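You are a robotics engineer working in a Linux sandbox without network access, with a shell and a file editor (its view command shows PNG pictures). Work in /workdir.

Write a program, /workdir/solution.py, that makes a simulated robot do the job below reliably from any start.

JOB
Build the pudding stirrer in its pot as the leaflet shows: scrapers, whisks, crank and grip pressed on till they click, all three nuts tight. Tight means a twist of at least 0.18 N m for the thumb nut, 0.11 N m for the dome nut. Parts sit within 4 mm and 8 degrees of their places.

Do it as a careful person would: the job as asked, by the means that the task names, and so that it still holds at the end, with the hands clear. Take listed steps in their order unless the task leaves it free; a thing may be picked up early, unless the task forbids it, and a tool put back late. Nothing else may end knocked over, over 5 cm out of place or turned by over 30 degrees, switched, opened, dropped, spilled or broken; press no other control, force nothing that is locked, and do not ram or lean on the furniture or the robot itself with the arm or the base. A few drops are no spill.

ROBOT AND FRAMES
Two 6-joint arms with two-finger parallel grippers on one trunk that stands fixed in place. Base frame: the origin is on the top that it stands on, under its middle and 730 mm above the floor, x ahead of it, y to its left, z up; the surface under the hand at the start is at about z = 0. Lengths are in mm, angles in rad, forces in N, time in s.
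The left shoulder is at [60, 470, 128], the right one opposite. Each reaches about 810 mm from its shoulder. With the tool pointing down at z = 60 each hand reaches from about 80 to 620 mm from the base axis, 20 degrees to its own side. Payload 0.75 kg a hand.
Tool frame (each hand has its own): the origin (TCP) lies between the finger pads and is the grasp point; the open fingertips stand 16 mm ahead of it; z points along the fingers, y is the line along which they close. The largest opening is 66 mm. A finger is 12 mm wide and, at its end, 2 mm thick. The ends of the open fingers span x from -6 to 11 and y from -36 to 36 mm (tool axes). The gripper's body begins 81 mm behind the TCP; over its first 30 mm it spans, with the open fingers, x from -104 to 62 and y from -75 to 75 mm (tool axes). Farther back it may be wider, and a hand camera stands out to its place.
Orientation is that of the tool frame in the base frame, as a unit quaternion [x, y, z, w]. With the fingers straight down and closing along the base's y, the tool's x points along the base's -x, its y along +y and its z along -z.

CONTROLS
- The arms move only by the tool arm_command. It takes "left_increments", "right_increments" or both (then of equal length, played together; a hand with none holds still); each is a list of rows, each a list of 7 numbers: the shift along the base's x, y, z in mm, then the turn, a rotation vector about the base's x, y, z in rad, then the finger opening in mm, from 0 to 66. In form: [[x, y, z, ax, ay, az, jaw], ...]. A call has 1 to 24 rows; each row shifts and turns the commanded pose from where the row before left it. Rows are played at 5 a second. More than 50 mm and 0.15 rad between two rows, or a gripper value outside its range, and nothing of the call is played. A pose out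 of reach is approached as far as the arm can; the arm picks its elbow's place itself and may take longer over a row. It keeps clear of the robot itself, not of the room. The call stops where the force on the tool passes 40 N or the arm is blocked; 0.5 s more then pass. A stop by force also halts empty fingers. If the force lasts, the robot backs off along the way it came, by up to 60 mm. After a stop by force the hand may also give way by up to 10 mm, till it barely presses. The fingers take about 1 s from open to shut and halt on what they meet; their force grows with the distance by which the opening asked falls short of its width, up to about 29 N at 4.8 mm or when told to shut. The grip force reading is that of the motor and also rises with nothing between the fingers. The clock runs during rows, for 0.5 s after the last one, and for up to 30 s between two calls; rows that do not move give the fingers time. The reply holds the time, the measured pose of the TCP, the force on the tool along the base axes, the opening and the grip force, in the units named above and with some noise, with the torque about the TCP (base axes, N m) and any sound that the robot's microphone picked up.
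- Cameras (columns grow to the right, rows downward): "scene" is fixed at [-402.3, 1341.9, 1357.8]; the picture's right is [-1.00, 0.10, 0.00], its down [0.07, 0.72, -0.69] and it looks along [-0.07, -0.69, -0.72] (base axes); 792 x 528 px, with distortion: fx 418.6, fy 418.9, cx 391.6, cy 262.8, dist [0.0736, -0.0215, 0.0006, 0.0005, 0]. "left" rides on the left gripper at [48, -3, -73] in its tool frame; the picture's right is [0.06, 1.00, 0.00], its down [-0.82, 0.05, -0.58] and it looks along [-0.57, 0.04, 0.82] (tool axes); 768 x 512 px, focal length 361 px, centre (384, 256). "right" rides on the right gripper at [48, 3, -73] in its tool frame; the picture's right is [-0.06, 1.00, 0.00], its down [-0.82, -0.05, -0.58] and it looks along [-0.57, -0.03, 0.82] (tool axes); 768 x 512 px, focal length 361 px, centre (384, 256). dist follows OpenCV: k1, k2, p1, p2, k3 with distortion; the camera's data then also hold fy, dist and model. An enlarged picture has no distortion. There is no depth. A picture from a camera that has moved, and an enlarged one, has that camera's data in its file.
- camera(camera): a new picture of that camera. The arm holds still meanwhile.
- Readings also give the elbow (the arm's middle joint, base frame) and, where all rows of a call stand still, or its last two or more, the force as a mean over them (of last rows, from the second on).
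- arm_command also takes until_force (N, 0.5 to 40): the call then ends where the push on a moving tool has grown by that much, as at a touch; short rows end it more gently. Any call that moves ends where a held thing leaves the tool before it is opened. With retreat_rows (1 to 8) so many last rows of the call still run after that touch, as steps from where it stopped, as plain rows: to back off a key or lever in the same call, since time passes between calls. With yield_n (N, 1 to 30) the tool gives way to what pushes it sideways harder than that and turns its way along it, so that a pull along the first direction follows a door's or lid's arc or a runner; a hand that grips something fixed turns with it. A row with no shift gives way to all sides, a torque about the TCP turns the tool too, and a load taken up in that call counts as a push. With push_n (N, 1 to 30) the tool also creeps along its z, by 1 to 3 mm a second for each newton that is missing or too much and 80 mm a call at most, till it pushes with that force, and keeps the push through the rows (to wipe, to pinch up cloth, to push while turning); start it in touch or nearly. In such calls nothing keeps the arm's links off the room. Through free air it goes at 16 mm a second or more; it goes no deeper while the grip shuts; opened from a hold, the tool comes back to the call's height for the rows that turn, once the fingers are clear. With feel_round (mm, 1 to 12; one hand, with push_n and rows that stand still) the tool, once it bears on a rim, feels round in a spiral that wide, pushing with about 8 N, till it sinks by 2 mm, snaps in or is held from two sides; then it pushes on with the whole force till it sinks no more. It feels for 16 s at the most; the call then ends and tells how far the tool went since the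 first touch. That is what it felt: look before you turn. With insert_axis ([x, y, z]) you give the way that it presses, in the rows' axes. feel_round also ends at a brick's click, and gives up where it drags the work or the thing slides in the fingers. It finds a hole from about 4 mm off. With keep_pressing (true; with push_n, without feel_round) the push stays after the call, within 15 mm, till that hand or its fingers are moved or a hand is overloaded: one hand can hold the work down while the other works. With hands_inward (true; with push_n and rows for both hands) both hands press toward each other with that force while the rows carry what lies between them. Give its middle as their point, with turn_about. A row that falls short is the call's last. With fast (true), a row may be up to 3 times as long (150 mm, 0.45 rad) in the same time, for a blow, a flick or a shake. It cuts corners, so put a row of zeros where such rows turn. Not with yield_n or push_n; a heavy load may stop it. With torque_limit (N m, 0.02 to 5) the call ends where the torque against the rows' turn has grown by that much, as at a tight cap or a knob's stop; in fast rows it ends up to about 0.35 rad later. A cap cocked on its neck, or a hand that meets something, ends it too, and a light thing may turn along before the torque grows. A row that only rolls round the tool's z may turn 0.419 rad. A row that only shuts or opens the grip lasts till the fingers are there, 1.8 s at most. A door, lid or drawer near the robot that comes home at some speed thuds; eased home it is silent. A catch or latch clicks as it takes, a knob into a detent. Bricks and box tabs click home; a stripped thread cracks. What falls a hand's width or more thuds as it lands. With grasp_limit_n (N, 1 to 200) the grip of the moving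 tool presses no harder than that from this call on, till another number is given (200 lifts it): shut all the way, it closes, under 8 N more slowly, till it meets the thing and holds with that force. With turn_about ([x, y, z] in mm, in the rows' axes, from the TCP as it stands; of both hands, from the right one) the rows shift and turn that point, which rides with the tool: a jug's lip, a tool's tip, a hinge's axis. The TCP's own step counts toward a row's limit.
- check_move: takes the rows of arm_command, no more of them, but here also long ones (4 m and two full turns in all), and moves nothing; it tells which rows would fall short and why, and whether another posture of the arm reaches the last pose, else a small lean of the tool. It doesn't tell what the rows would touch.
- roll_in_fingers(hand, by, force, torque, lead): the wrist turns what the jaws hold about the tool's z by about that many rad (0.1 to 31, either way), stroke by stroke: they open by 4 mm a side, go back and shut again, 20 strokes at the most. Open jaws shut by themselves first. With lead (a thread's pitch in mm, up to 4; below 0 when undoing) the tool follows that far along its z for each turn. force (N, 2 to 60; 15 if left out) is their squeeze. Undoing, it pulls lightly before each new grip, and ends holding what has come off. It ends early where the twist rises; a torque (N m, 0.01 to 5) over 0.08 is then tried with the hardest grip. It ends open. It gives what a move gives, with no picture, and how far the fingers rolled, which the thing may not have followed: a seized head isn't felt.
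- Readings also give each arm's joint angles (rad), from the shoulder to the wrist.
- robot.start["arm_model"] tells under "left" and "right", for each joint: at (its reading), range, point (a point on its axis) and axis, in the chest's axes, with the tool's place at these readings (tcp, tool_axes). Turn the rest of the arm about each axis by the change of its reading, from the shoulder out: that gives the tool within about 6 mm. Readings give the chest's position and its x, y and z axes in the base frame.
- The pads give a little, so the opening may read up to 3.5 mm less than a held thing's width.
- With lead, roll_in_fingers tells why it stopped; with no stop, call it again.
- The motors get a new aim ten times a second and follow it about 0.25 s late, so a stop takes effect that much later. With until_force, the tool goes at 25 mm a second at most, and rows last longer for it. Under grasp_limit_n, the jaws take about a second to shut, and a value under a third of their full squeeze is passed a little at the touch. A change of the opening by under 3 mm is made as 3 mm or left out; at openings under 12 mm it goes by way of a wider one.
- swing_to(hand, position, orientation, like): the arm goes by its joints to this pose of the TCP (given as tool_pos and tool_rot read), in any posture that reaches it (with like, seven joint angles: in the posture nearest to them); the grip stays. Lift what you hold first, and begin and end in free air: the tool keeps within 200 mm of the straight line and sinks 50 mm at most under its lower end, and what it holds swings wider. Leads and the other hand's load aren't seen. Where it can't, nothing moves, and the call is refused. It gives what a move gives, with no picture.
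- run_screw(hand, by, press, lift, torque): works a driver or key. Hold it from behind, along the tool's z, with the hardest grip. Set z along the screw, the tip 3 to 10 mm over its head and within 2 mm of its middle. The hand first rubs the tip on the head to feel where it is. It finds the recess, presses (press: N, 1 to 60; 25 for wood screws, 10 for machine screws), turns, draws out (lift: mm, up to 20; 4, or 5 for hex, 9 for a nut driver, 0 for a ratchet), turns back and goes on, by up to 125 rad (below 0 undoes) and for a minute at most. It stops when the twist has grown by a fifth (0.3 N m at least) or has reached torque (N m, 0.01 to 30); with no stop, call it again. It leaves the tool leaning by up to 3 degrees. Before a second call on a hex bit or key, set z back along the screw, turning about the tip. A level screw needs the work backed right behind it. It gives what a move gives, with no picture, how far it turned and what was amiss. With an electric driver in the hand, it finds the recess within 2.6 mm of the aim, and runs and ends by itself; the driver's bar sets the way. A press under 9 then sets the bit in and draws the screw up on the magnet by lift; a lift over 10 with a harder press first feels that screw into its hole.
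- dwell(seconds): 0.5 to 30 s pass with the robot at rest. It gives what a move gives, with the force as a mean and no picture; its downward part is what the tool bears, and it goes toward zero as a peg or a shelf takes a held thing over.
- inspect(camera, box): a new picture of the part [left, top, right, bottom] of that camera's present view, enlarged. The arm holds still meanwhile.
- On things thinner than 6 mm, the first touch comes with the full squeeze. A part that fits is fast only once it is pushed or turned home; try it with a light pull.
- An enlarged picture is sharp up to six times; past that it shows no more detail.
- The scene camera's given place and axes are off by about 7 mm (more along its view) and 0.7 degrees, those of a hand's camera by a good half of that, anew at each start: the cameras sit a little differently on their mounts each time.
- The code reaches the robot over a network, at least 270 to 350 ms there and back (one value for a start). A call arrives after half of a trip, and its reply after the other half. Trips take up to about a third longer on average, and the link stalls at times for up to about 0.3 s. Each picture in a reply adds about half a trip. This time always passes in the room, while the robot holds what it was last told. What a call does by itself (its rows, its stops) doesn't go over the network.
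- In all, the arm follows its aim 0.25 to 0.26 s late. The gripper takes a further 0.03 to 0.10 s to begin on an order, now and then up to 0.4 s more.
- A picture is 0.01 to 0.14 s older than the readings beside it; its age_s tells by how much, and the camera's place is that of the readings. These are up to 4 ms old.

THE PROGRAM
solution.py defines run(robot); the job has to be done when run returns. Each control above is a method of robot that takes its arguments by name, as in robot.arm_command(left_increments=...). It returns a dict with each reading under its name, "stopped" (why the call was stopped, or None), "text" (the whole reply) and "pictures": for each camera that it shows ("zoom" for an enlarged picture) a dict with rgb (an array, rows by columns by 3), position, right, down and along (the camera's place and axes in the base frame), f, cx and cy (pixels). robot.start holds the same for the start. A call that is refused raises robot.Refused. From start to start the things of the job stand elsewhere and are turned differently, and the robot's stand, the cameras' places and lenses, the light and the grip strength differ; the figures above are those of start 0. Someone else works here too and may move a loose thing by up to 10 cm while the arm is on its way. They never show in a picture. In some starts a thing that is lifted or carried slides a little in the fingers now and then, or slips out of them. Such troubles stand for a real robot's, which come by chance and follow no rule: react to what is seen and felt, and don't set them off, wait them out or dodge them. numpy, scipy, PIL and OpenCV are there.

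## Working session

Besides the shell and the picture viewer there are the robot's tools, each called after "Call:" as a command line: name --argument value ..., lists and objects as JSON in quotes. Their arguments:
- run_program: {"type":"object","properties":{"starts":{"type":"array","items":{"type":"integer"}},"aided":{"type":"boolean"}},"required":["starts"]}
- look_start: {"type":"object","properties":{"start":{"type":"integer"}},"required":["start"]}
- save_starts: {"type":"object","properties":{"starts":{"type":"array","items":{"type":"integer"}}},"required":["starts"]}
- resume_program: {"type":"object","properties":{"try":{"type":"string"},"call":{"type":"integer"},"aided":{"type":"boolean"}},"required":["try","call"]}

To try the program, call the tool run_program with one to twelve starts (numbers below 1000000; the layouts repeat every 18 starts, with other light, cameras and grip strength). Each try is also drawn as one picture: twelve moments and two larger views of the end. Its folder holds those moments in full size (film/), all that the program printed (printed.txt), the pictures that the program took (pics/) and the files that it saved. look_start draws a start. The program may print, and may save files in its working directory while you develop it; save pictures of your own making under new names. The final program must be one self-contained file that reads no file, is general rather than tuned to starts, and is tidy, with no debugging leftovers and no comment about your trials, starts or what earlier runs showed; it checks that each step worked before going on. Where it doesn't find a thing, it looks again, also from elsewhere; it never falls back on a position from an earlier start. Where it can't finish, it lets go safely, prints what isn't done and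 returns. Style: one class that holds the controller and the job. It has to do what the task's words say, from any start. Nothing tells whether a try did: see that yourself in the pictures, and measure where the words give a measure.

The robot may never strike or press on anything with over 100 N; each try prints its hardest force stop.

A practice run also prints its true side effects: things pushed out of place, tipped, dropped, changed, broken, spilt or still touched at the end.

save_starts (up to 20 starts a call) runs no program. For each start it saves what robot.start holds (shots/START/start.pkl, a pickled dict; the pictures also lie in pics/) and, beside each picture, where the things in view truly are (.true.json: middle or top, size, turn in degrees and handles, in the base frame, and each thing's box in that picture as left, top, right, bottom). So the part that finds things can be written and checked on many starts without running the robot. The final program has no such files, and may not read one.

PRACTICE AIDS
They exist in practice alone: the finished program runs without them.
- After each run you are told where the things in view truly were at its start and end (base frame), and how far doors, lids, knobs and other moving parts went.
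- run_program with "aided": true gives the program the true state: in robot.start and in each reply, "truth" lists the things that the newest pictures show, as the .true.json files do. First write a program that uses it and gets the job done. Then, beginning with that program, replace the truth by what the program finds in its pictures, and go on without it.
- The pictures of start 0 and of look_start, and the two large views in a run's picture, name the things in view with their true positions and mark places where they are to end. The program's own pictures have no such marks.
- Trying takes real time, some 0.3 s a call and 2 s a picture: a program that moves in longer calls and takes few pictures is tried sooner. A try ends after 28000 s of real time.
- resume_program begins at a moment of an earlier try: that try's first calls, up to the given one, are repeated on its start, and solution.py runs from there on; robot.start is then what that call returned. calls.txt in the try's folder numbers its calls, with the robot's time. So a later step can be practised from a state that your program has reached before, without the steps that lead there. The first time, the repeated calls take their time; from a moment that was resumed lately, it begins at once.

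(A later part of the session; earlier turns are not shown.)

```bash
cd /workdir && cat src/00_geometry.py src/10_calibration.py src/20_shapes.py
```

```text
"""Builds the pudding stirrer in its pot with two soft arms and their hand cameras.

The arms are first calibrated against the printed leaflet. Parts are then found and
measured by fitting their outlines to pictures, stood upright where they lie otherwise,
and fitted in the leaflet's order. Every step is checked before the next one begins.
Lengths are in mm, angles in rad; a pose is a 4 x 4 matrix in the base frame.
"""
import re
from dataclasses import dataclass
from functools import lru_cache
from itertools import combinations, product
from types import SimpleNamespace

import cv2
import numpy as np
from scipy import ndimage
from scipy.optimize import least_squares
from scipy.spatial.transform import Rotation

# ---------------------------------------------------------------- poses

X, Y, Z = np.eye(3)


def pose(position=(0, 0, 0), rotation=None):
    matrix = np.eye(4)
    matrix[:3, 3] = position
    if rotation is not None:
        matrix[:3, :3] = rotation
    return matrix


def shift(x=0.0, y=0.0, z=0.0):
    return pose((x, y, z))


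def turn(vector):
    """The pose that turns about the origin by a rotation vector."""
    return pose(rotation=cv2.Rodrigues(np.asarray(vector, float))[0])


def nudge(step):
    """The pose for three shifts followed by three turns."""
    return pose(step[:3], cv2.Rodrigues(np.asarray(step[3:], float))[0])


def inverse(matrix):
    rotation = matrix[:3, :3].T
    return pose(-rotation @ matrix[:3, 3], rotation)


def apply(matrix, points):
    return np.asarray(points, float) @ matrix[:3, :3].T + matrix[:3, 3]


def rotation_between(first, second):
    """The rotation vector, in base axes, that leads from one pose to the other."""
    return Rotation.from_matrix(second[:3, :3] @ first[:3, :3].T).as_rotvec()


def norm(vectors):
    return np.linalg.norm(vectors, axis=-1)


def unit(vectors):
    vectors = np.asarray(vectors, float)
    return vectors / np.maximum(norm(vectors), 1e-9)[..., None]


def wrap(angle, period=2 * np.pi):
    return (angle + period / 2) % period - period / 2


def heading(vector):
    return np.arctan2(vector[1], vector[0])


def angle_between(first, second):
    return np.arccos(np.clip(unit(first) @ unit(second), -1, 1))


def swing(first, second):
    """The least turn that takes one direction into another."""
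    return turn(unit(np.cross(first, second)) * angle_between(first, second))


def about(point, motion):
    """A turn about a point instead of the origin."""
    return pose(point) @ motion @ pose(-np.asarray(point))


def level(angle):
    """The level unit vector with this heading."""
    return np.array([np.cos(angle), np.sin(angle), 0.0])


def tool_pose(position, yaw, lean=0.0):
    """A tool that points down, its camera looking toward yaw; lean lifts the fingers that way."""
    return pose(position) @ turn(yaw * Z) @ turn((np.pi - lean) * Y)


# ---------------------------------------------------------------- arms

HANDS = ("left", "right")
OTHER = {"left": "right", "right": "left"}
ELBOW_SET, UPPER_ARM, FOREARM, HAND_LENGTH = 59.55, 300.0, 300.0, 199.8
JOINT_LOW = np.array([-2.9, -1.7, 0.45, -2.8, 0.25, -2.93])
JOINT_HIGH = np.array([2.9, 1.14, 2.75, 2.8, 2.1, 2.93])
FRICTION_BAND = np.array([2.5, 12.0, 6.0, 2.5, 3.0, 2.5]) / 1000
JOINT_STIFFNESS = np.array([250, 480, 420, 100, 100, 20]) * 1000.0
PITCH_JOINTS = np.array([0, 1, 1, 0, 1, 0])
STROKE = np.array([8, 14, 18, -14, -24, 14]) / 1000
JOINT_STEP = np.array([0.08, 0.07, 0.09, 0.14, 0.14, 0.14])
OPEN = 66.0
PICTURE, FOCAL = np.array([768, 512]), 361.4


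def chain(side, joints):
    """The tool's pose from the shoulder, and each joint's point and axis."""
    links = ((0, 0, 0), (0, 0, 0), (ELBOW_SET, 0, UPPER_ARM), (0, 0, FOREARM), (0, 0, 0), (0, 0, 0))
    axes = (-side * Z, Y, Y, -side * Z, Y, -side * Z)
    frame, lines = np.eye(4), []
    for link, axis, angle in zip(links, axes, joints):
        frame = frame @ nudge((*link, *axis * angle))
        lines.append((frame[:3, 3], frame[:3, :3] @ axis))
    return frame @ shift(z=HAND_LENGTH), np.array(lines)


def jacobian(side, joints, point=None):
    """How a point that rides on the tool shifts, and how the tool turns, with each joint."""
    tool, lines = chain(side, joints)
    point = tool[:3, 3] if point is None else apply(tool, point)
    return np.vstack([np.cross(lines[:, 1], point - lines[:, 0]).T, lines[:, 1].T])


def solve_chain(side, tool):
    """The elbow-up joint angles for a tool pose from the shoulder; None beyond reach."""
    wrist = tool[:3, 3] - HAND_LENGTH * tool[:3, 2]
    reach, upper, bend = norm(wrist), np.hypot(ELBOW_SET, UPPER_ARM), np.arctan2(ELBOW_SET, UPPER_ARM)
    cosine = (reach ** 2 - upper ** 2 - FOREARM ** 2) / (2 * upper * FOREARM)
    if abs(cosine) > 1:
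        return None
    elbow = np.arccos(cosine)
    shoulder = (np.arctan2(norm(wrist[:2]), wrist[2]) - bend
                - np.arctan2(FOREARM * np.sin(elbow), upper + FOREARM * cosine))
    waist = heading(wrist)
    rest = (turn(waist * Z) @ turn((shoulder + elbow + bend) * Y))[:3, :3].T @ tool[:3, :3]
    return np.array([-side * waist, shoulder, elbow + bend, -side * heading(rest[:, 2]),
                     np.arccos(np.clip(rest[2, 2], -1, 1)), -side * np.arctan2(rest[2, 1], -rest[2, 0])])


def true_tool(arm, joints):
    """Where the tool really is when the motors read these angles."""
    return arm.base @ chain(arm.side, joints + arm.offset)[0]


def read_tool(arm, joints):
    """Where the robot takes the tool to be when the motors read these angles."""
    return arm.shoulder @ chain(arm.side, joints)[0]


def joints_for(arm, tool):
    """The motor angles that really put the tool at a pose; None outside the joints' ranges."""
    joints = solve_chain(arm.side, inverse(arm.base) @ tool)
    if joints is None:
        return None
    both = np.array([joints, joints - arm.offset])
    return both[1] if (both > JOINT_LOW).all() and (both < JOINT_HIGH).all() else None


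def strain(joints):
    """How awkward a posture is: it grows near full stretch and near the joints' limits."""
    near = np.minimum(joints - JOINT_LOW, JOINT_HIGH - joints)
    return (np.maximum(1 - near / (0.5, 0.3, 0.55, 0.6, 0.15, 0.7), 0) ** 2).sum() * 3 + 0.05 * abs(joints[5])


# ---------------------------------------------------------------- pictures

def lens(view):
    return np.array([[view.f, 0, view.centre[0]], [0, view.f, view.centre[1]], [0, 0, 1]])


def project(view, points):
    """Pixels of base-frame points."""
    local = apply(inverse(view.pose), points)
    return view.f * local[..., :2] / np.maximum(local[..., 2:], 1.0) + view.centre


def rays(view, pixels):
    """Base-frame directions through pixels."""
    flat = (np.asarray(pixels, float) - view.centre) / view.f
    return unit(np.concatenate([flat, np.ones_like(flat[..., :1])], -1) @ view.pose[:3, :3].T)


def onto_level(view, pixels, height):
    """Where the rays through pixels meet a level plane."""
    along, origin = rays(view, pixels), view.pose[:3, 3]
    return origin + along * ((height - origin[2]) / np.minimum(along[..., 2], -1e-3))[..., None]


def plane_to_pixels(view, plane):
    """The homography from a plane's x and y to a picture."""
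    return lens(view) @ (inverse(view.pose) @ plane)[:3, [0, 1, 3]]


# ---------------------------------------------------------------- calibration on the leaflet

def print_features(view, plane=None):
    """Features of a picture, taken from a square-on view of the plane where one is given."""
    grey = cv2.cvtColor(view.rgb, cv2.COLOR_RGB2GRAY)
    to_pixels = np.eye(3)
    if plane is not None:
        to_pixels = plane_to_pixels(view, plane) @ np.array([[0.7, 0, -280], [0, 0.7, -210], [0, 0, 1]])
        grey = cv2.warpPerspective(grey, to_pixels, (800, 600), flags=cv2.INTER_CUBIC | cv2.WARP_INVERSE_MAP)
    grey = cv2.convertScaleAbs(grey, alpha=200 / max(np.percentile(grey, 95), 20))
    keys, descriptors = cv2.SIFT_create(1000, contrastThreshold=0.02,
                                        enable_precise_upscale=True).detectAndCompute(grey, None)
    spots = np.array([key.pt for key in keys]).reshape(-1, 2)
    pixels = np.c_[spots, np.ones(len(spots))] @ to_pixels.T
    return SimpleNamespace(spots=spots, pixels=pixels[:, :2] / pixels[:, 2:], descriptors=descriptors)


def match_print(first, second, most=60):
    """Pixel pairs that show the same spots of one flat print in two pictures."""
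    none = np.zeros((0, 2)), np.zeros((0, 2))
    if min(len(first.spots), len(second.spots)) < 30:
        return none
    matches = cv2.BFMatcher().knnMatch(first.descriptors, second.descriptors, k=2)
    a, b = np.array([(best.queryIdx, best.trainIdx) for best, second_best in matches
                     if best.distance < 0.7 * second_best.distance], int).reshape(-1, 2).T
    moved = norm(first.pixels[a] - second.pixels[b]) > 3
    a, b = a[moved], b[moved]
    agree = cv2.findHomography(first.spots[a], second.spots[b], cv2.RANSAC, 1.2)[1] if len(a) >= 25 else None
    if agree is None or agree.sum() < 25:
        return none
    kept = np.random.default_rng(0).permutation(np.flatnonzero(agree))[:most]
    return first.pixels[a[kept]], second.pixels[b[kept]]


def locate_print(first, second):
    """The plane of the print that two pictures share, its z pointing away from them; or None."""
    a, b = match_print(print_features(first), print_features(second), 400)
    if len(a) < 40:
        return None
    cameras = [lens(view) @ inverse(view.pose)[:3] for view in (first, second)]
    points = cv2.triangulatePoints(*cameras, a.T, b.T)
    points = (points[:3] / points[3]).T
    middle = np.percentile(points, [5, 95], axis=0).mean(0)
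    normal = np.linalg.svd(points - points.mean(0), full_matrices=False)[2][2]
    normal *= np.sign(normal @ (middle - first.pose[:3, 3]))
    across = unit(np.cross(normal, Z))
    return pose(middle, np.c_[across, np.cross(normal, across), normal])


ARM_PRIOR = np.r_[np.radians([2, 1, 1, 4, 2, 2.5]), [3] * 3, np.radians([0.4] * 3), [2] * 3, np.radians([0.15] * 3)]


def adjusted(arm, errors):
    """An arm with errors of its joints, its camera's mount and its base put in."""
    return SimpleNamespace(side=arm.side, offset=errors[:6], mount=arm.given_mount @ nudge(errors[6:12]),
                           base=arm.shoulder @ nudge(errors[12:]))


def fit_arms(arms, views, pairs, plane):
    """The arms' errors that make all pictures agree on the print, and what misfit is left."""
    index = np.concatenate([np.tile([i, j], (len(a), 1)) for (i, j), (a, _) in pairs.items()])
    first, second = (np.concatenate([pair[k] for pair in pairs.values()]) for k in (0, 1))
    first = np.c_[first, np.ones(len(first))]
    scale = np.r_[ARM_PRIOR, ARM_PRIOR, 100, 0.3, 0.3]

    def misfit(guess):
        errors = guess * scale
        models = {hand: adjusted(arms[hand], part) for hand, part in zip(HANDS, errors[:-3].reshape(2, -1))}
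        sheet = plane @ nudge((0, 0, *errors[-3:], 0))
        maps = np.array([lens(view) @ (inverse(true_tool(models[view.hand], view.joints) @ models[view.hand].mount)
                                       @ sheet)[:3, [0, 1, 3]] for view in views])
        on_sheet = np.einsum("nij,nj->ni", np.linalg.inv(maps)[index[:, 0]], first)
        seen = np.einsum("nij,nj->ni", maps[index[:, 1]], on_sheet)
        return seen[:, :2] / seen[:, 2:] - second

    guess, weight = np.zeros(len(scale)), np.full(len(first), 0.1)
    for tolerance in (8.0, 2.0, 0.8, 0.6):
        guess = least_squares(lambda g: np.r_[(misfit(g) * weight[:, None]).ravel(), g], guess,
                              method="lm", x_scale=1.0, xtol=1e-3, ftol=1e-3).x
        left = norm(misfit(guess))
        weight = 0.7 / np.sqrt(1 + (left / tolerance) ** 2)
    return dict(zip(HANDS, (guess * scale)[:-3].reshape(2, -1))), np.median(left)


# ---------------------------------------------------------------- shapes

def circle(radius, height, at=(0, 0), count=None):
    angles = np.linspace(0, 2 * np.pi, count or int(np.clip(4 * radius, 16, 96)), endpoint=False)
    return np.c_[at[0] + radius * np.cos(angles), at[1] + radius * np.sin(angles), np.full(len(angles), height)]


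def oblong(length, width, height, corner=0.0, at=(0, 0)):
    """The outline of a level rectangle, with rounded corners where a radius is given."""
    arc = np.linspace(0, np.pi / 2, 5) if corner else [0.0]
    return np.array([np.array([at[0] + x * (length / 2 - corner), at[1] + y * (width / 2 - corner), height])
                     + corner * level(angle + quarter * np.pi / 2)
                     for quarter, (x, y) in enumerate(((1, 1), (-1, 1), (-1, -1), (1, -1))) for angle in arc])


def solid(*rings, drawn=True):
    """A convex solid from level outlines, lowest first: its planes, and its edges with their two faces."""
    rings = np.array(rings, float)
    following = np.roll(rings, -1, 1)
    sides = unit(np.cross((following - rings)[:-1] + (following - rings)[1:], rings[1:] - rings[:-1]))
    faces = np.concatenate([np.broadcast_to(-Z, sides[:1].shape), sides, np.broadcast_to(Z, sides[:1].shape)])
    edges = np.concatenate([np.stack([rings, following, faces[:-1], faces[1:]], 2),
                            np.stack([rings[:-1], rings[1:], np.roll(sides, 1, 1), sides], 2)]).reshape(-1, 4, 3)
    normals = np.vstack([-Z, Z, sides.reshape(-1, 3)])
    planes = np.c_[normals, (normals @ rings.reshape(-1, 3).T).max(1)]
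    return SimpleNamespace(planes=[planes], edges=edges if drawn else edges[:0], corners=rings.reshape(-1, 3))


def lathe(*profile, at=(0, 0), drawn=True):
    """A round solid from pairs of radius and height."""
    count = len(circle(max(radius for radius, _ in profile), 0))
    return solid(*[circle(radius, height, at, count) for radius, height in profile], drawn=drawn)


def block(length, width, low, high, corner=0.0, at=(0, 0), bevel=0.0, drawn=True):
    """A box; with a bevel, its upper and lower edges are rounded."""
    steps = [(bevel * (1 - np.sin(angle)), bevel * (1 - np.cos(angle))) for angle in np.linspace(0, np.pi / 2, 5)]
    steps = steps if bevel else [(0, 0)]
    levels = [(inset, low + rise) for inset, rise in steps] + [(inset, high - rise) for inset, rise in steps[::-1]]
    return solid(*[oblong(length - 2 * inset, width - 2 * inset, height, corner and max(corner - inset, 0.05), at)
                   for inset, height in levels], drawn=drawn)


def mark(outline, normal):
    """A closed line on a face, such as the mouth of a hole."""
    outline = np.array(outline, float)
    normals = np.broadcast_to(normal, outline.shape)
    return SimpleNamespace(planes=[], corners=outline,
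                           edges=np.stack([outline, np.roll(outline, -1, 0), normals, normals], 1))


def shape(*pieces, spacing=1.5):
    """Solids and marks joined into one body, with points spread along all edges."""
    edges = np.concatenate([piece.edges for piece in pieces])
    lengths = norm(edges[:, 1] - edges[:, 0])
    counts = np.maximum(np.round(lengths / spacing), 1).astype(int)
    owner = np.repeat(np.arange(len(edges)), counts)
    share = (np.arange(len(owner)) - (np.cumsum(counts) - counts)[owner] + 0.5) / counts[owner]
    start, end, normals = edges[owner, 0], edges[owner, 1], edges[owner, 2:]
    bend = (normals[:, 0] * normals[:, 1]).sum(1)
    planes = [planes for piece in pieces for planes in piece.planes]
    corners = np.vstack([piece.corners for piece in pieces])
    middle, points = (corners.min(0) + corners.max(0)) / 2, start + share[:, None] * (end - start)
    hull = points[np.unique(np.round(points / (2 * spacing)), axis=0, return_index=True)[1]]
    return SimpleNamespace(points=points, tangents=unit(end - start), normals=normals, hull=hull,
                           low=corners.min(0), high=corners.max(0),
                           lengths=(lengths / counts)[owner], sharp=(bend < 0.89) | (bend > 1 - 1e-9),
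                           planes=np.vstack(planes), firsts=np.cumsum([0] + [len(each) for each in planes[:-1]]),
                           corners=corners, middle=middle, radius=norm(corners - middle).max(),
                           edges=edges, owner=owner, share=share)


def moved(body, place):
    """A body as a piece of a larger shape, in which it lies at this place."""
    rotation = place[:3, :3].T
    normals = body.planes[:, :3] @ rotation
    planes = np.c_[normals, body.planes[:, 3] + normals @ place[:3, 3]]
    return SimpleNamespace(planes=np.split(planes, body.firsts[1:]), corners=apply(place, body.corners),
                           edges=np.concatenate([apply(place, body.edges[:, :2]), body.edges[:, 2:] @ rotation], 1))


def depth_inside(body, points):
    """How deep points, given in the body's own frame, lie inside it; below 0 they are outside."""
    beyond = points @ body.planes[:, :3].T - body.planes[:, 3]
    return -np.maximum.reduceat(beyond, body.firsts, 1).min(1)


def hidden_by(body, points, eye):
    """Which points the body hides from an eye; all in the body's own frame."""
    normals = body.planes[:, :3].astype(np.float32).T
    beyond = points.astype(np.float32) @ normals - (body.planes[:, 3] - 0.05).astype(np.float32)
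    slope = (eye - points).astype(np.float32) @ normals
    crossing = -beyond / np.where(np.abs(slope) < 1e-6, np.float32(1e-6), slope)
    enters = np.maximum.reduceat(np.where(slope <= -1e-6, crossing, 0), body.firsts, 1)
    leaves = np.minimum.reduceat(np.where(slope > -1e-6, crossing, 1), body.firsts, 1)
    return (np.maximum(enters, 0) < np.minimum(leaves, 1)).any(1)


def clearance(body, place, others, enough=30.0):
    """About how far a placed body keeps from other placed bodies; below 0 they overlap."""
    least = enough
    for other, there in others:
        for first, second, into in ((body, other, inverse(there) @ place), (other, body, inverse(place) @ there)):
            points = apply(into, first.hull)
            points = points[((points > second.low - least - 1) & (points < second.high + least + 1)).all(1)]
            if len(points):
                least = min(least, -depth_inside(second, points).max())
    return least
```

```bash
cd /workdir && cat src/25_parts.py src/30_fitting.py
```

```text
# ---------------------------------------------------------------- the parts, each in its own frame
# The origin lies under the middle of the part's hole or axis, and z is up as it is fitted.

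RIM, STUD, TANG, PIN, CRANK_PIN, KNOB, HUB = 80.0, 103.5, 60.0, 46.0, 59.0, 47.5, 13.3
ENDS = (1, -1)
CLICKING = ("scraper", "whisk", "crank", "grip")
YAWS, PITCHES = np.arange(24) * np.pi / 12, (0, 0.2, -0.2, 0.45, -0.45)


def peg(radius, low, high, at=(0, 0), chamfer=1.0):
    return lathe((radius, low), (radius, high - chamfer), (radius - chamfer, high), at=at)


def segment(radius, chord, height):
    angles = np.linspace(np.arcsin(chord / radius), np.pi - np.arcsin(chord / radius), 13)
    return np.c_[radius * np.cos(angles), radius * np.sin(angles), np.full(13, height)]


def pot_pieces():
    yield from (mark(circle(radius, height), Z) for radius, height in ((81.5, RIM), (84.6, RIM), (85.5, 78.7)))
    for first, second in zip(circle(1, 0, count=24), np.roll(circle(1, 0, count=24), -1, 0)):
        stave = np.array([82.5 * first, 84.5 * first, 84.5 * second, 82.5 * second])
        yield solid(stave, stave + 79.5 * Z, drawn=False)
    for end in ENDS:
        yield block(40, 39.5, 75.5, RIM, at=(102 * end, 0))
        yield block(13.4, 47, 68.5, 79.8, 3, (128.7 * end, 0), 2.9)
        yield peg(3, RIM, 103, (STUD * end, 0))


def paddle_pieces():
    yield from (block(153.4, 14, 0, 5), block(14, 153.4, 0, 5), peg(4.9, 70.5, 110.3, chamfer=0.6), peg(4, 110, 122.3))
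    yield lathe((7.95, 5), (7.95, 66.5), (7.2, 69), (5.5, 70.5))
    for end in ENDS:
        yield block(14, 3.8, 5, 27, at=(TANG * end, 0))
        yield peg(2.95, 5, 23.5, (0, PIN * end))


WHISK_ENDS = (lathe((8, 0), (8.45, 0.5), (8.45, 20)), peg(7.5, 48, 62, chamfer=2))
BODIES = {
    "pot": shape(*pot_pieces(), spacing=2.5),
    "paddle": shape(*paddle_pieces(), spacing=2),
    "scraper": shape(block(29.8, 13.3, 0, 24, 2), block(29.8, 13.3, 24, 54.9, 2.05, bevel=2), block(34, 1.8, 2.5, 52.5),
                     mark(oblong(15, 4.8, 0), -Z)),
    "whisk": shape(*WHISK_ENDS, mark(circle(3.5, 20), Z), mark(circle(4.3, 0), -Z)),
    "bridge": shape(block(240, 32, 0, 12, 6), mark(circle(11.1, 12), Z),
                    *[mark(circle(4.3, 12, (STUD * end, 0)), Z) for end in ENDS], spacing=2),
    "bush": shape(lathe((8.65, 0), (9.85, 1.2), (9.85, 11)), lathe((16, 11), (16, 20.6), (15.6, 21)),
                  mark(circle(5.55, 21), Z), mark(circle(5.55, 1), -Z)),
    "thumb nut": shape(lathe((13.3, 0), (13.3, 13.9)), mark(circle(3.3, 13.9), Z), mark(circle(3.3, 0), -Z)),
    "lid": shape(solid(segment(86.3, 18, 5.5), segment(86.3, 18, 7.4)), solid(segment(79, 19, 0), segment(79, 19, 5.5)),
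                 lathe((8.3, 7.4), (8.3, 11.2), at=(0, KNOB)), peg(11, 11.2, 23.5, (0, KNOB), 2.1), spacing=2),
    "crank": shape(lathe((12, 0), (12, HUB)), mark(circle(5.4, HUB), Z), block(63, 16, 0, 7.8, 6.5, (36.5, 0), 0.8),
                   peg(4, 7.8, 33.9, (CRANK_PIN, 0), 1.2)),
    "dome nut": shape(lathe((12.8, 0), (12.8, 13), (11, 17), (7.5, 18.9), (3.5, 19.8), (0.3, 20)),
                      mark(circle(5.3, 0), -Z), mark(circle(4.3, 1), -Z)),
    "grip": shape(lathe((11, 0), (11, 27.2)), lathe((11, 27.2), (13.5, 33.5), (12, 40.8), (5.9, 43.8)),
                  mark(circle(5.3, 0), -Z)),
}


BULKS = dict(BODIES, whisk=shape(*WHISK_ENDS, lathe((8.5, 17), (15, 26), (17.4, 35), (15, 44), (8.5, 52))))
POT_ROOM = shape(lathe((86, 0), (86, RIM)), block(272, 48, 66, 103), spacing=5)

# width: between the pads, held from above. top, side, bottom: the height on the part that the pads' middle takes
# when the fingers come from there. clear: how far over its seat it is carried. entry: how far over its seat it meets
# its peg or rim. symmetry: 0 for a round part.
KINDS = {name: SimpleNamespace(width=width, top=top, side=side, bottom=bottom, clear=clear, entry=entry, symmetry=symmetry)
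         for name, width, top, side, bottom, clear, entry, symmetry in (
             ("pot", None, None, None, None, None, None, 2),
             ("paddle", 10, 85, None, None, 105, 79, 2),
             ("scraper", 13, 40, 13, 8, 78, 22, 2),
             ("whisk", 15, 57.5, 9, 8, 78, 18.5, 0),
             ("bridge", 32, 6.5, None, None, 66, 47, 2),
             ("bush", 32, 16.8, 16, 3.5, 62, 46, 0),
             ("thumb nut", 27, 7.5, 7, 6, 35, 11, 0),
             ("lid", 22, 16, None, None, 62, 12, 1),
             ("crank", 24, 7.5, None, None, 45, 25, 1),
             ("dome nut", 26, 7.5, 7, 4, 35, 12, 0),
             ("grip", 27, 33, 9, 6, 48, 26, 0))}


def holds(kind, way, pitch=0.0):
    """Tool poses on a part, in its frame, with the fingers coming from its top, side or bottom."""
    sizes = KINDS[kind]
    if getattr(sizes, way) is None:
        return []
    pad = (0, KNOB * (kind == "lid"), getattr(sizes, way))
    if kind in ("scraper", "bridge", "crank"):
        yaws = np.array([0, np.pi]) + np.pi / 2 * (way == "side")
    else:
        yaws = YAWS
    leans = {"top": [0], "side": [np.pi / 2, -np.pi / 2], "bottom": [np.pi]}[way]
    on_tool = PAD * (0, 0, 1) if way == "top" and kind.endswith("nut") else PAD
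    return [tool_pose(pad, yaw, lean + pitch) @ pose(-on_tool) for yaw in yaws for lean in leans]


def turned(kind, seats):
    """Seats, each in all the turns that look alike for this kind of part."""
    count = KINDS[kind].symmetry or 16
    return [seat @ turn(2 * np.pi * k / count * Z) for seat in seats for k in range(count)]


def squeezed(kind, hold):
    """A part's pose on the tool once the pads have turned it square to them and drawn it to their middle."""
    if kind in ("scraper", "bridge"):
        face = max(hold[:3, :2].T, key=lambda axis: abs(axis[1]))
        hold = about(PAD, swing(face, np.sign(face[1]) * Y)) @ hold
    else:
        hold = about(PAD, swing(hold[:3, 2], hold[:3, 2] * (1, 0, 1))) @ hold
    return shift(y=-apply(hold, (0, KNOB * (kind == "lid"), 0))[1]) @ hold


def span_between(kind, hold, depth=18.0):
    """How wide a part is between the pads, down to some depth, given its pose on the tool."""
    points = apply(hold, BULKS[kind].points)
    near = (np.abs(points - (PAD[0], 0, depth - 16)) < (9, OPEN / 2, 16)).all(1)
    return 2 * np.abs(points[near, 1]).max() if near.any() else 0.0


# ---------------------------------------------------------------- the gripper, in the tool's frame

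PAD, TIP, PAD_GIVE = np.array([4.5, 0.0, 11.0]), np.array([5.5, 0.0, 16.0]), 1.3
NUT_DEPTH = 19.5
FINGER = ((-72, -20, 20, 7.5, 28), (-50, -28.5, 29.5, 6.9, 28), (-20, -16, 19, 3.8, 21), (0, -7, 13, 1.7, 10.5),
          (16, 0, 10, 0, 2))


@lru_cache(maxsize=None)
def fingers(opening):
    """The two fingers and their rail."""
    pair = [solid(*[oblong(x1 - x0, y1 - y0, z, at=((x0 + x1) / 2, end * (opening + y0 + y1) / 2))
                    for z, x0, x1, y0, y1 in FINGER]) for end in ENDS]
    return shape(*pair, block(42, 152, -102, -72))


HOUSING = shape(block(70, 152, -103, -90), block(42, 20, -93, -71, at=(41, 0)), block(80, 66, -235, -100, at=(-5, 0)),
                solid(oblong(76, 56, -137, at=(-75, 0)), oblong(76, 56, -112, at=(-75, 0)), oblong(14, 56, -92, at=(-99, 0))),
                spacing=3)
ROLLING_HAND = shape(lathe((56, -72), (56, -50), (22, 16)), lathe((84, -103), (84, -71)), lathe((118, -137), (118, -92)),
                     lathe((58, -235), (58, -137)), spacing=4)
ARM_LINK = shape(block(70, 80, -30, FOREARM), spacing=8)


# ---------------------------------------------------------------- fitting shapes to pictures

# How far a pose may be off: three shifts, then three turns.
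LOOSE, STANDING = (20, 20, 20, 0.5, 0.5, 0.5), (10, 10, 1.5, 0.015, 0.015, 0.2)
UNMOVED, THREADED = (1, 1, 1, 0.02, 0.02, 0.02), (2, 2, 1, 0.005, 0.005, 0.001)
HELD = (2.5, 1.2, 1.5, 0.02, 0.12, 0.06)
LIKELY = 0.38


def prepared(view):
    """The picture as smoothed log brightness, and the edge strength that stands out from its grain."""
    if not hasattr(view, "tones"):
        view.tones = cv2.GaussianBlur(np.log(view.rgb.astype(np.float32) + 20), (0, 0), 1.0)
        view.grain = max(3.0 * np.median(norm(np.diff(view.tones[::4], axis=1))), 0.02)
    return view.tones


def sample(image, pixels):
    pixels = pixels.astype(np.float32)
    return cv2.remap(image, pixels[..., 0], pixels[..., 1], cv2.INTER_LINEAR, borderMode=cv2.BORDER_REPLICATE)


def seen_edges(body, place, view, others=(), most=350):
    """The edge points of a placed body that a picture shows, with their pixels and normals there."""
    eye = view.pose[:3, 3]
    own_eye = apply(inverse(place), eye)
    facing = np.einsum("nkj,nj->nk", body.normals, own_eye - body.points) > 0
    chosen = np.flatnonzero((facing[:, 0] != facing[:, 1]) | (facing[:, 0] & body.sharp))
    pixels = project(view, apply(place, body.points[chosen]))
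    chosen = chosen[((pixels > 3) & (pixels < np.array(view.rgb.shape[1::-1]) - 4)).all(1)]
    chosen = chosen[::len(chosen) // most + 1]
    for other, there in ((body, place), *others, *view.fingers):
        back = inverse(there)
        chosen = chosen[~hidden_by(other, apply(back @ place, body.points[chosen]), apply(back, eye))]
    points = apply(place, body.points[chosen])
    pixels = project(view, points)
    along = project(view, points + 0.1 * body.tangents[chosen] @ place[:3, :3].T) - pixels
    scale = view.f / np.maximum(apply(inverse(view.pose), points)[:, 2], 1.0)
    return SimpleNamespace(points=points, pixels=pixels, normals=unit(along)[:, ::-1] * (1, -1), scale=scale,
                           weights=body.lengths[chosen] * norm(along) / (0.1 * scale), chosen=chosen)


def edge_candidates(view, edges, span):
    """Offsets and strengths of the picture's edges across each edge point."""
    steps = np.arange(-span, span + 1.0)
    across = edges.pixels[:, None] + steps[:, None] * edges.normals[:, None]
    aside = edges.normals[:, None, ::-1] * (2.0, -2.0)
    profile = sum(sample(prepared(view), across + side * aside) for side in (-1, 0, 1)) / 3
    slope = norm(profile[:, 2:] - profile[:, :-2]) / 2
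    before, here, after = slope[:, :-2], slope[:, 1:-1], slope[:, 2:]
    peak = (here > before) & (here >= after)
    offsets = steps[2:-2] + peak * 0.5 * (after - before) / np.maximum(2 * here - before - after, 1e-9)
    return offsets, peak * here ** 2 / (here ** 2 + view.grain ** 2)


def fit_shape(body, place, views, others=(), reach=3.0, play=LOOSE, axes=None):
    """Refine a pose on the pictures' edges; returns it with the share of edges that agree.

    play is how far the pose is expected to be off, along and about the given axes. Each
    picture may also slide a little, for what the calibration leaves over.
    """
    axes = np.eye(3) if axes is None else axes[:3, :3]
    stiffness = np.r_[1 / np.array(play, float) ** 2, np.full(2 * len(views), 1 / 0.25 ** 2)]
    total, score = np.zeros(len(stiffness)), 0.0
    for width in [reach / 1.8 ** k for k in range(9) if reach / 1.8 ** k > 0.3] + [0.22, 0.18]:
        middle, blocks = apply(place, body.middle), []
        for k, view in enumerate(views):
            edges = seen_edges(body, place, view, others)
            if len(edges.points) < 5:
                continue
            sight = edges.points - view.pose[:3, 3]
            normal = unit(np.cross(sight, edges.normals[:, ::-1] * (1, -1) @ view.pose[:3, :2].T))
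            normal *= np.sign((normal * (edges.normals @ view.pose[:3, :2].T)).sum(1))[:, None]
            per_mm = ((project(view, edges.points + 0.1 * normal) - edges.pixels) * edges.normals).sum(1) / 0.1
            spread = np.maximum(width, 0.9 / per_mm)
            offsets, strengths = edge_candidates(view, edges, int(np.median(per_mm * (2.5 * spread + 0.6))) + 3)
            rows = np.zeros((len(normal), len(total)))
            rows[:, :6] = np.c_[normal @ axes, np.cross(edges.points - middle, normal) @ axes]
            rows[:, 6 + 2 * k:8 + 2 * k] = edges.normals
            blocks.append((rows, offsets / per_mm[:, None], strengths, spread, edges.weights / edges.weights.sum()))
        if not blocks:
            return place, 0.0
        total_before, step = np.r_[total[:6], np.zeros(len(total) - 6)], np.r_[np.zeros(6), total[6:]]
        for _ in range(4):
            system, pull, scores = np.diag(stiffness), -stiffness * total_before, []
            for rows, offsets, strengths, spread, weights in blocks:
                likely = strengths * np.exp(-0.5 * ((offsets - (rows @ step)[:, None]) / spread[:, None]) ** 2)
                best = likely.argmax(1)[:, None]
                likely, offset = (np.take_along_axis(values, best, 1)[:, 0] for values in (likely, offsets))
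                weight = 40 * weights * likely / (likely + 0.25) / spread ** 2
                system, pull = system + rows.T @ (rows * weight[:, None]), pull + rows.T @ (weight * offset)
                scores.append(weights @ likely)
            step, score = np.linalg.solve(system, pull), np.sum(scores) / len(views)
        total = total_before + step
        place = pose(axes @ step[:3]) @ about(middle, turn(axes @ step[3:6])) @ place
    return place, score
```

```bash
cd /workdir && cat src/50_controller.py src/55_travel.py src/60_measuring.py
```

```text
# ---------------------------------------------------------------- the controller and the job

ATTEMPTS = 5


class Trouble(Exception):
    """A step did not work out."""


@dataclass(eq=False)
class Part:
    """A part as it was last seen; once it is fitted, it has a base and a seat on that."""
    kind: str
    place: np.ndarray
    base: object = None
    seat: np.ndarray = None


class StirrerBuilder:
    """Drives the robot and builds the stirrer."""

    def __init__(self, robot):
        self.robot = robot
        self.arms = {}
        for hand, side in zip(HANDS, (1, -1)):
            shoulder = pose(np.add(robot.start["arm_model"][hand]["point"][1], robot.start["chest position"]))
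            self.arms[hand] = SimpleNamespace(side=side, shoulder=shoulder, base=shoulder, offset=np.zeros(6),
                                              lead=np.zeros(6), axis=-Z, jaw=OPEN, held=None, parked=False)
        self.parts, self.supports, self.fixtures, self.clicked = [], [], [], False
        self.take_readings(robot.start)
        for hand, arm in self.arms.items():
            arm.given_mount = inverse(read_tool(arm, arm.joints)) @ self.camera_pose(robot.start["pictures"][hand])
            arm.mount = arm.given_mount

    def note(self, text):
        print(f"{self.reply['clock']:6.0f} s  {text}")

    # ------------------------------------------------------------ readings and pictures

    def take_readings(self, reply):
        """Keep a reply; the coarse joint angles are sharpened with the finer tool position."""
        self.reply = reply
        self.clicked |= any(line.startswith("heard") and ("snap" in line or "click" in line)
                            for line in reply["text"].splitlines())
        for hand, arm in self.arms.items():
            joints = np.delete(reply[hand + "_joint angles"], 2)
            tool = read_tool(arm, joints)
            told = pose(reply[hand + "_tool_pos"], Rotation.from_quat(reply[hand + "_tool_rot"]).as_matrix())
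            weight = np.r_[[1 / 0.1] * 3, [1 / 0.001] * 3]
            gap = np.r_[told[:3, 3] - tool[:3, 3], rotation_between(tool, told)]
            system = np.vstack([jacobian(arm.side, joints) * weight[:, None], np.eye(6) / 0.0006])
            arm.joints = joints + np.linalg.lstsq(system, np.r_[gap * weight, np.zeros(6)], rcond=None)[0]
            arm.width = reply[hand + "_width"]
            arm.force = np.array(reply[hand + "_wrist_force"], float)

    def tool(self, hand):
        return true_tool(self.arms[hand], self.arms[hand].joints)

    @staticmethod
    def camera_pose(picture):
        left, _, right = np.linalg.svd(np.c_[picture["right"], picture["down"], picture["along"]])
        return pose(picture["position"], left @ right)

    def photograph(self, hand, box=None):
        """A picture of a hand's camera, or an enlarged part of it, with its calibrated pose."""
        if box is None:
            picture = self.robot.camera(camera=hand)["pictures"][hand]
        else:
            picture = self.robot.inspect(camera=hand, box=[int(edge) for edge in box])["pictures"]["zoom"]
        arm = self.arms[hand]
        joints = solve_chain(arm.side, inverse(arm.shoulder) @ self.camera_pose(picture) @ inverse(arm.given_mount))
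        joints = arm.joints if joints is None else arm.joints + wrap(joints - arm.joints)
        tool = true_tool(arm, joints)
        return SimpleNamespace(hand=hand, rgb=picture["rgb"], f=picture["f"], joints=joints, tool=tool,
                               centre=np.array([picture["cx"], picture["cy"]]) - 0.5, pose=tool @ arm.mount,
                               fingers=[(fingers(round(each.width)), tool if each is arm else self.tool(name))
                                        for name, each in self.arms.items()])

    # ------------------------------------------------------------ motion

    def reaches(self, hand, *tools):
        return all(joints_for(self.arms[hand], tool) is not None for tool in tools)

    def straight_path(self, hand, goal, step, start=None):
        """Joint angles along a straight line to a tool pose, one set for each row."""
        arm = self.arms[hand]
        start = arm.joints if start is None else start
        end = joints_for(arm, goal)
        if end is None:
            raise Trouble(f"the {hand} hand cannot reach {np.round(goal[:3, 3])}")
        origin = true_tool(arm, start)[:3, 3]
        count = int(np.ceil(max(norm(goal[:3, 3] - origin) / step, np.abs(end - start).max() / 0.12, 0.01)))
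        path = []
        for share in np.arange(1, count + 1) / count:
            swung = start + share * (end - start)
            between = pose(origin + share * (goal[:3, 3] - origin), true_tool(arm, swung)[:3, :3])
            joints = solve_chain(arm.side, inverse(arm.base) @ between)
            path.append(swung if joints is None else swung + wrap(joints - arm.offset - swung))
        return path

    def order(self, hand, rows, **options):
        """Send rows to an arm, keep track of the axis that they command, and notice a knock or a lost part."""
        arm = self.arms[hand]
        for first in range(0, len(rows), 24):
            batch = [[*np.array(row, float).tolist(), float(arm.jaw)] for row in rows[first:first + 24]]
            self.take_readings(self.robot.arm_command(**{hand + "_increments": batch}, **options))
            stopped, read = self.reply["stopped"] or "", read_tool(arm, arm.joints)[:3, 2]
            last = re.search(r"row (\d+)", stopped)
            for row in batch[:int(last[1]) - 1] if last else batch:
                arm.axis = apply(turn(row[3:6]), arm.axis)
            if "measured one" in stopped or angle_between(arm.axis, read) > 0.08:
                arm.axis = read
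            if stopped:
                arm.lead = np.zeros(6)
            if arm.held and (arm.width < 3 or "left the tool" in stopped):
                part, arm.held = arm.held, None
                part.place = self.tool(hand) @ arm.hold
                raise Trouble(f"the {part.kind} has slipped out of the fingers")
            if stopped and not options:
                raise Trouble(stopped)
            if stopped:
                return False
        return True

    def play(self, hand, path, rest=0, relax=False, **options):
        """Run a joint path. Each joint's command leads by its friction band, so that it follows at once."""
        arm = self.arms[hand]
        lead, run, arm.parked = arm.lead, np.zeros(6), False
        last, command, rows = arm.joints, read_tool(arm, arm.joints + lead), []
        aims = []
        for joints in path:
            run = np.where(run * (joints - last) >= 0, run, 0) + joints - last
            lead = np.where(np.abs(run) > 0.0012, np.sign(run) * FRICTION_BAND, lead)
            aims.append(joints + lead)
            last = joints
        if relax:
            lead = lead * PITCH_JOINTS
            aims.append(last + lead)
        for aim in (read_tool(arm, joints) for joints in aims):
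            row = np.r_[aim[:3, 3] - command[:3, 3], rotation_between(command, aim)]
            pieces = int(max(norm(row[:3]) / 49.5, norm(row[3:]) / 0.148)) + 1
            rows += [row / pieces] * pieces
            command = aim
        if self.order(hand, rows + [np.zeros(6)] * rest, **options):
            slack = np.clip(lead + last - arm.joints, -FRICTION_BAND, FRICTION_BAND)
            arm.lead = np.where(np.abs(run) > 0.006, lead, slack)

    def move(self, hand, *goals, step=45.0, rest=0, **options):
        """Move along straight lines through tool poses."""
        path = []
        for goal in goals:
            path += self.straight_path(hand, goal, step, path[-1] if path else None)
        self.play(hand, path, rest, **options)

    def settle(self, hand, goal, point=(0, 0, 0), across=0.35, height=1.0, tries=6):
        """Bring a point on the tool to its place; tells how far sideways it is left off.

        Every try comes down along the same short stroke, so friction does the same each time.
        """
        arm = self.arms[hand]
        end = joints_for(arm, goal)
        if end is None:
            raise Trouble(f"the {hand} hand cannot reach {np.round(goal[:3, 3])}")
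        for attempt in range(tries):
            self.play(hand, [end - share * STROKE for share in (1, 1, 0.6, 0.25, 0)], relax=True)
            tool = self.tool(hand)
            gap, twist = apply(goal, point) - apply(tool, point), rotation_between(tool, goal)
            if norm(gap[:2]) < across and abs(gap[2]) < height and norm(twist) < 0.015:
                break
            arm.lead = arm.lead + max(1 - 1 / (attempt + 1), 0.0) * (end - arm.joints)
        return norm(gap[:2])

    def slacken(self, hand):
        """Take the lead off the joints, so that the hand does not creep on when it is shaken."""
        arm = self.arms[hand]
        self.order(hand, [-jacobian(arm.side, arm.joints) @ arm.lead])
        arm.lead = np.zeros(6)

    def set_jaw(self, hand, opening):
        self.arms[hand].jaw = min(opening, OPEN)
        self.order(hand, [np.zeros(6)])

    # ------------------------------------------------------------ calibration

    def looking_at(self, hand, target, eye, roll=0.0, row=170):
        """The tool pose that puts the camera at eye and shows target in a row of the picture."""
        mount = self.arms[hand].mount
        sight = unit(mount[:3, :3] @ (0, (row - 256) / 361, 1))
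        along = unit(np.subtract(target, eye))
        yaw = heading(along)
        lean = np.arccos(-along[2]) - np.arctan2(-sight[0], sight[2])
        rotation = (turn(roll * along) @ tool_pose((0, 0, 0), yaw, lean))[:3, :3]
        return pose(eye - rotation @ mount[:3, 3], rotation)

    def find_leaflet(self):
        """The leaflet's plane, from two pictures taken side by side."""
        for hand, aim in (("left", 0.0), ("right", 0.0), ("left", 250.0), ("right", -250.0)):
            side, views = self.arms[hand].side, []
            for y in (170 * side, 90 * side):
                self.move(hand, self.looking_at(hand, (620, aim, 130), np.array([270, y, 310]), row=130), rest=1)
                views.append(self.photograph(hand))
            plane = locate_print(*views)
            if plane is not None and 0.2 < -plane[2, 2] < 0.9:
                return hand, plane
            self.park(hand)
        raise Trouble("the leaflet is not to be seen")

    def calibration_poses(self, hand, plane, seed):
        """Reachable poses high over the table that see the leaflet with very different joint angles."""
        arm, random, found = self.arms[hand], np.random.default_rng(seed), []
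        while len(found) < 150:
            eye = random.uniform((150, -60, 230), (430, 380, 420)) * (1, arm.side, 1)
            tool = self.looking_at(hand, plane[:3, 3], eye, random.uniform(-1.5, 1.5), random.uniform(90, 400))
            joints = joints_for(arm, tool)
            if (joints is not None and tool[2, 3] > 210 and tool[0, 3] < 450 and -tool[2, 2] > 0.35
                    and unit(plane[:3, 3] - eye) @ plane[:3, 2] > 0.65 and 0.5 < joints[4] < 2.0):
                found.append((joints, tool))
        chosen = [0]
        spread = np.array([joints for joints, _ in found])
        spread /= spread.std(0)
        while len(chosen) < 12:
            chosen.append(np.argmax(norm(spread[:, None] - spread[chosen]).min(1)))
        return [tool for _, tool in sorted((found[k] for k in chosen), key=lambda item: item[0][5])]

    def calibrate(self):
        """Measure the errors of the joints' readings and of the cameras' mounts."""
        self.park("right")
        for attempt in range(3):
            first, plane = self.find_leaflet()
            views = []
            for hand in (first, OTHER[first]):
                for tool in self.calibration_poses(hand, plane, attempt):
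                    self.move(hand, tool, rest=2)
                    views.append(self.photograph(hand))
                self.park(hand)
            features = [print_features(view, plane) for view in views]
            pairs = {(i, j): match_print(features[i], features[j])
                     for i, j in combinations(range(len(views)), 2) if j - i in (1, 2, 4, 7, 11, 16)}
            pairs = {key: pair for key, pair in pairs.items() if len(pair[0])}
            if len(pairs) >= 40:
                errors, misfit = fit_arms(self.arms, views, pairs, plane)
                self.note(f"calibrated on {len(pairs)} pairs of pictures to {misfit:.2f} px")
                if misfit < 1.0:
                    for hand, arm in self.arms.items():
                        vars(arm).update(vars(adjusted(arm, errors[hand])))
                    return plane
        raise Trouble("the arms could not be calibrated on the leaflet")

    # ------------------------------------------------------------ keeping clear

    def obstacles(self, *but):
        """All that stands on the table and the boards, apart from some parts and from what the hands hold."""
        left_out = [*but, *(arm.held for arm in self.arms.values())]
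        return self.fixtures + [(BULKS[part.kind], part.place) for part in self.parts if part not in left_out]

    def arm_bulk(self, hand, joints=None):
        """A hand's fingers, housing, forearm and load as placed bodies."""
        arm = self.arms[hand]
        tool, lines = chain(arm.side, (arm.joints if joints is None else joints) + arm.offset)
        elbow, along = lines[2, 0], unit(lines[4, 0] - lines[2, 0])
        forearm = pose(elbow, np.c_[np.cross(lines[2, 1], along), lines[2, 1], along])
        bulk = [(fingers(round(arm.width)), tool), (HOUSING, tool), (ARM_LINK, forearm)]
        bulk += [(BULKS[arm.held.kind], tool @ arm.hold)] if arm.held else []
        return [(body, arm.base @ place) for body, place in bulk]

    def room(self, hand, tool, others, opening=None, enough=30.0):
        """How far a gripper at this pose keeps from other bodies."""
        opening = self.arms[hand].width if opening is None else opening
        return clearance(fingers(round(opening)), tool, others, clearance(HOUSING, tool, others, enough + 5) - 5)

    def is_free(self, hand, joints, others, margin):
        return all(clearance(body, place, others, margin) >= margin for body, place in self.arm_bulk(hand, joints))

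    def travel(self, hand, goal, rest=0, alone=True):
        """Swing to a pose in free air, with the shoulder lifted on the way as far as obstacles ask."""
        arm = self.arms[hand]
        start, end = arm.joints, joints_for(arm, goal)
        if end is None:
            raise Trouble(f"the {hand} hand cannot reach {np.round(goal[:3, 3])}")
        others = self.supports + self.obstacles() + self.arm_bulk(OTHER[hand])
        for margin, lift in product((22.0,) if alone and not self.arms[OTHER[hand]].parked else (22.0, 12.0, 5.0),
                                    (0.0, 0.12, 0.25, 0.4, 0.6)):
            stops = [start, start - lift * np.eye(6)[1], end - lift * np.eye(6)[1], end] if lift else [start, end]
            path = np.vstack([np.linspace(a, b, int(np.abs((b - a) / JOINT_STEP).max()) + 2)[1:]
                              for a, b in zip(stops, stops[1:])])
            away = np.minimum(np.abs((path - start) / JOINT_STEP).max(1), np.abs((path - end) / JOINT_STEP).max(1))
            if all(self.is_free(hand, joints, others, min(margin, 8 * far)) for joints, far in zip(path, away) if far):
                return self.play(hand, list(path), rest)
        if alone and not self.arms[OTHER[hand]].parked:
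            self.park(OTHER[hand])
            return self.travel(hand, goal, rest)
        raise Trouble(f"the {hand} hand finds no free way to {np.round(goal[:3, 3])}")

    def park(self, hand):
        arm = self.arms[hand]
        if not arm.parked:
            self.travel(hand, tool_pose((270, 400 * arm.side, 270), -0.3 * arm.side), alone=False)
            arm.parked = True

    # ------------------------------------------------------------ looking

    def close_up(self, hand, body, place, margin=8.0):
        """An enlarged picture of a placed body from where the hand is; None if it is out of view."""
        camera = SimpleNamespace(pose=self.tool(hand) @ self.arms[hand].mount, f=FOCAL, centre=PICTURE / 2)
        corners = apply(place, body.corners)
        pixels = project(camera, corners)
        margin *= FOCAL / norm(corners - camera.pose[:3, 3]).min()
        low, high = np.maximum(pixels.min(0) - margin, 0), np.minimum(pixels.max(0) + margin, PICTURE)
        if (high - low).min() < 10:
            return None
        size = PICTURE * np.clip(np.ceil(((high - low) / PICTURE).max() * 128), 22, 128) / 128
        corner = np.clip(np.round((low + high - size) / 2), 0, PICTURE - size)
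        return self.photograph(hand, None if size[0] > 700 else (*corner, *(corner + size)))

    def viewpoints(self, hand, target, distance, slopes, screens, count):
        """Free poses that see a point past some screening bodies, from well spread directions."""
        arm, found, chosen = self.arms[hand], [], []
        for yaw, slope in product(np.arange(20) * np.pi / 10, np.radians(slopes)):
            sight = np.cos(slope) * level(yaw) - np.sin(slope) * Z
            for eye in (target - distance * sight, target - 1.3 * distance * sight):
                tool = self.looking_at(hand, target, eye, row=115)
                joints = joints_for(arm, tool)
                if joints is not None and tool[0, 3] > 90 and tool[2, 3] > 95 and abs(joints[5]) < 2.2:
                    found.append(SimpleNamespace(tool=tool, joints=joints, sight=sight, eye=eye))
                    break
        others = self.obstacles() + self.arm_bulk(OTHER[hand])
        screens = [(body, place) for body, place in screens if depth_inside(body, apply(inverse(place), [target])) < -12]
        while found and len(chosen) < count:
            last = chosen[-1].joints if chosen else arm.joints
            best = max(found, key=lambda each: min([norm(each.sight - other.sight) for other in chosen] + [0.95])
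                       - 0.004 * np.abs((each.joints - last) / JOINT_STEP).max())
            found = [each for each in found if each is not best]
            if self.is_free(hand, best.joints, others, 28.0) and not any(
                    hidden_by(body, apply(inverse(place), [target]), apply(inverse(place), best.eye))[0]
                    for body, place in screens):
                chosen.append(best)
        return [each.tool for each in chosen]

    def look_at(self, body, place, slopes, screens=(), count=3):
        """Enlarged pictures of a placed body from several sides, by the nearest free hand."""
        target, views = apply(place, body.middle), []
        hand = min(HANDS, key=lambda each: norm(target - self.arms[each].base[:3, 3]) + 1000 * bool(self.arms[each].held))
        self.park(OTHER[hand])
        for tool in self.viewpoints(hand, target, max(215.0, 2.3 * body.radius), slopes, screens, count):
            self.travel(hand, tool, rest=2)
            views.append(self.close_up(hand, body, place, 12.0))
        return [view for view in views if view]

    # ------------------------------------------------------------ measuring parts

    def members(self, part):
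        """A part and all that rides on it; the paddle turns freely, so it is no member of the pot."""
        return [part] + [member for other in self.parts if other.base is part and other.kind != "paddle"
                         for member in self.members(other)]

    def outline(self, part):
        """The shape of a part with its members."""
        members = self.members(part)
        return BODIES[part.kind] if len(members) == 1 else shape(
            *[moved(BODIES[member.kind], inverse(part.place) @ member.place) for member in members], spacing=2)

    def neighbours(self, part):
        """The other parts that may hide some of a part."""
        body, members = BODIES[part.kind], self.members(part)
        return [(BODIES[other.kind], other.place) for other in self.parts if other not in members and
                norm((other.place - part.place)[:2, 3]) < 40 + 1.3 * (BODIES[other.kind].radius + body.radius)]

    def put(self, part, place):
        """Keep a new pose for a part, and move along what is fitted to it."""
        part.place = place
        if part.base:
            part.seat = inverse(part.base.place) @ place
        for other in self.parts:
            if other.base is part:
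                self.put(other, place @ other.seat)

    def measure(self, part):
        """Look at a part from several sides; tells whether it is near the place where it was thought to be."""
        body, others = self.outline(part), self.neighbours(part)
        in_pot = norm((part.place - self.the("pot").place)[:2, 3]) < 70 and part.place[2, 3] < 60
        views = self.look_at(body, part.place, (55, 68, 80) if in_pot else (42, 58, 78), () if in_pot else others)
        place, score = fit_shape(body, part.place, views, others, 5.0, STANDING if part.base or part.kind == "pot" else LOOSE)
        if score > LIKELY:
            self.put(part, place)
        return score > LIKELY

    def locate(self, part):
        """Measure where a part is, after a search if need be; tells how far off it was thought to be."""
        corners, before = BODIES[part.kind].corners, part.place
        if not self.measure(part):
            self.search(part)
        return norm((apply(part.place, corners).mean(0) - apply(before, corners).mean(0))[:2])

    def arrive(self, hand, part, tool):
        """Travel to a pose near a part, and make sure that the part has not been moved meanwhile."""
        arm, body = self.arms[hand], self.outline(part)
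        self.travel(hand, tool, rest=2)
        if arm.held:
            arm.held.place = self.tool(hand) @ arm.hold
        view = self.close_up(hand, body, part.place)
        if not view or fit_shape(body, part.place, [view], self.neighbours(part), 1.5, UNMOVED)[1] < LIKELY:
            if self.locate(part) > 1.5:
                raise Trouble(f"the {part.kind} has been moved")
            self.travel(hand, tool, rest=2)

    def measure_held(self, hand, *helpers):
        """Measure how a part sits in the fingers; tells how far off that was thought to be."""
        arm, tool = self.arms[hand], self.tool(hand)
        part, body = arm.held, BODIES[arm.held.kind]
        part.place = tool @ arm.hold
        views = [view for view in (self.close_up(each, body, part.place, 14.0) for each in (hand, *helpers)) if view]
        tool, others = views[0].tool, self.neighbours(part)
        fits = [fit_shape(body, tool @ arm.hold, views, others, 2.5, HELD, tool)]
        for slide, pitch in product((0, 5, 10), (0, 0.2, -0.2)) if fits[0][1] < 0.48 else ():
            guess = shift(z=slide) @ about(PAD, turn(pitch * Y)) @ arm.hold
            place, score = fit_shape(body, tool @ guess, views, others, 4.0, HELD, tool)
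            fits.append((place, score - 0.05))
        part.place, score = max(fits, key=lambda fit: fit[1])
        if score < 0.3:
            raise Trouble(f"the {part.kind} does not sit in the fingers as it should")
        before, arm.hold = arm.hold, inverse(tool) @ part.place
        return norm((arm.hold - before)[:3, 3])
```

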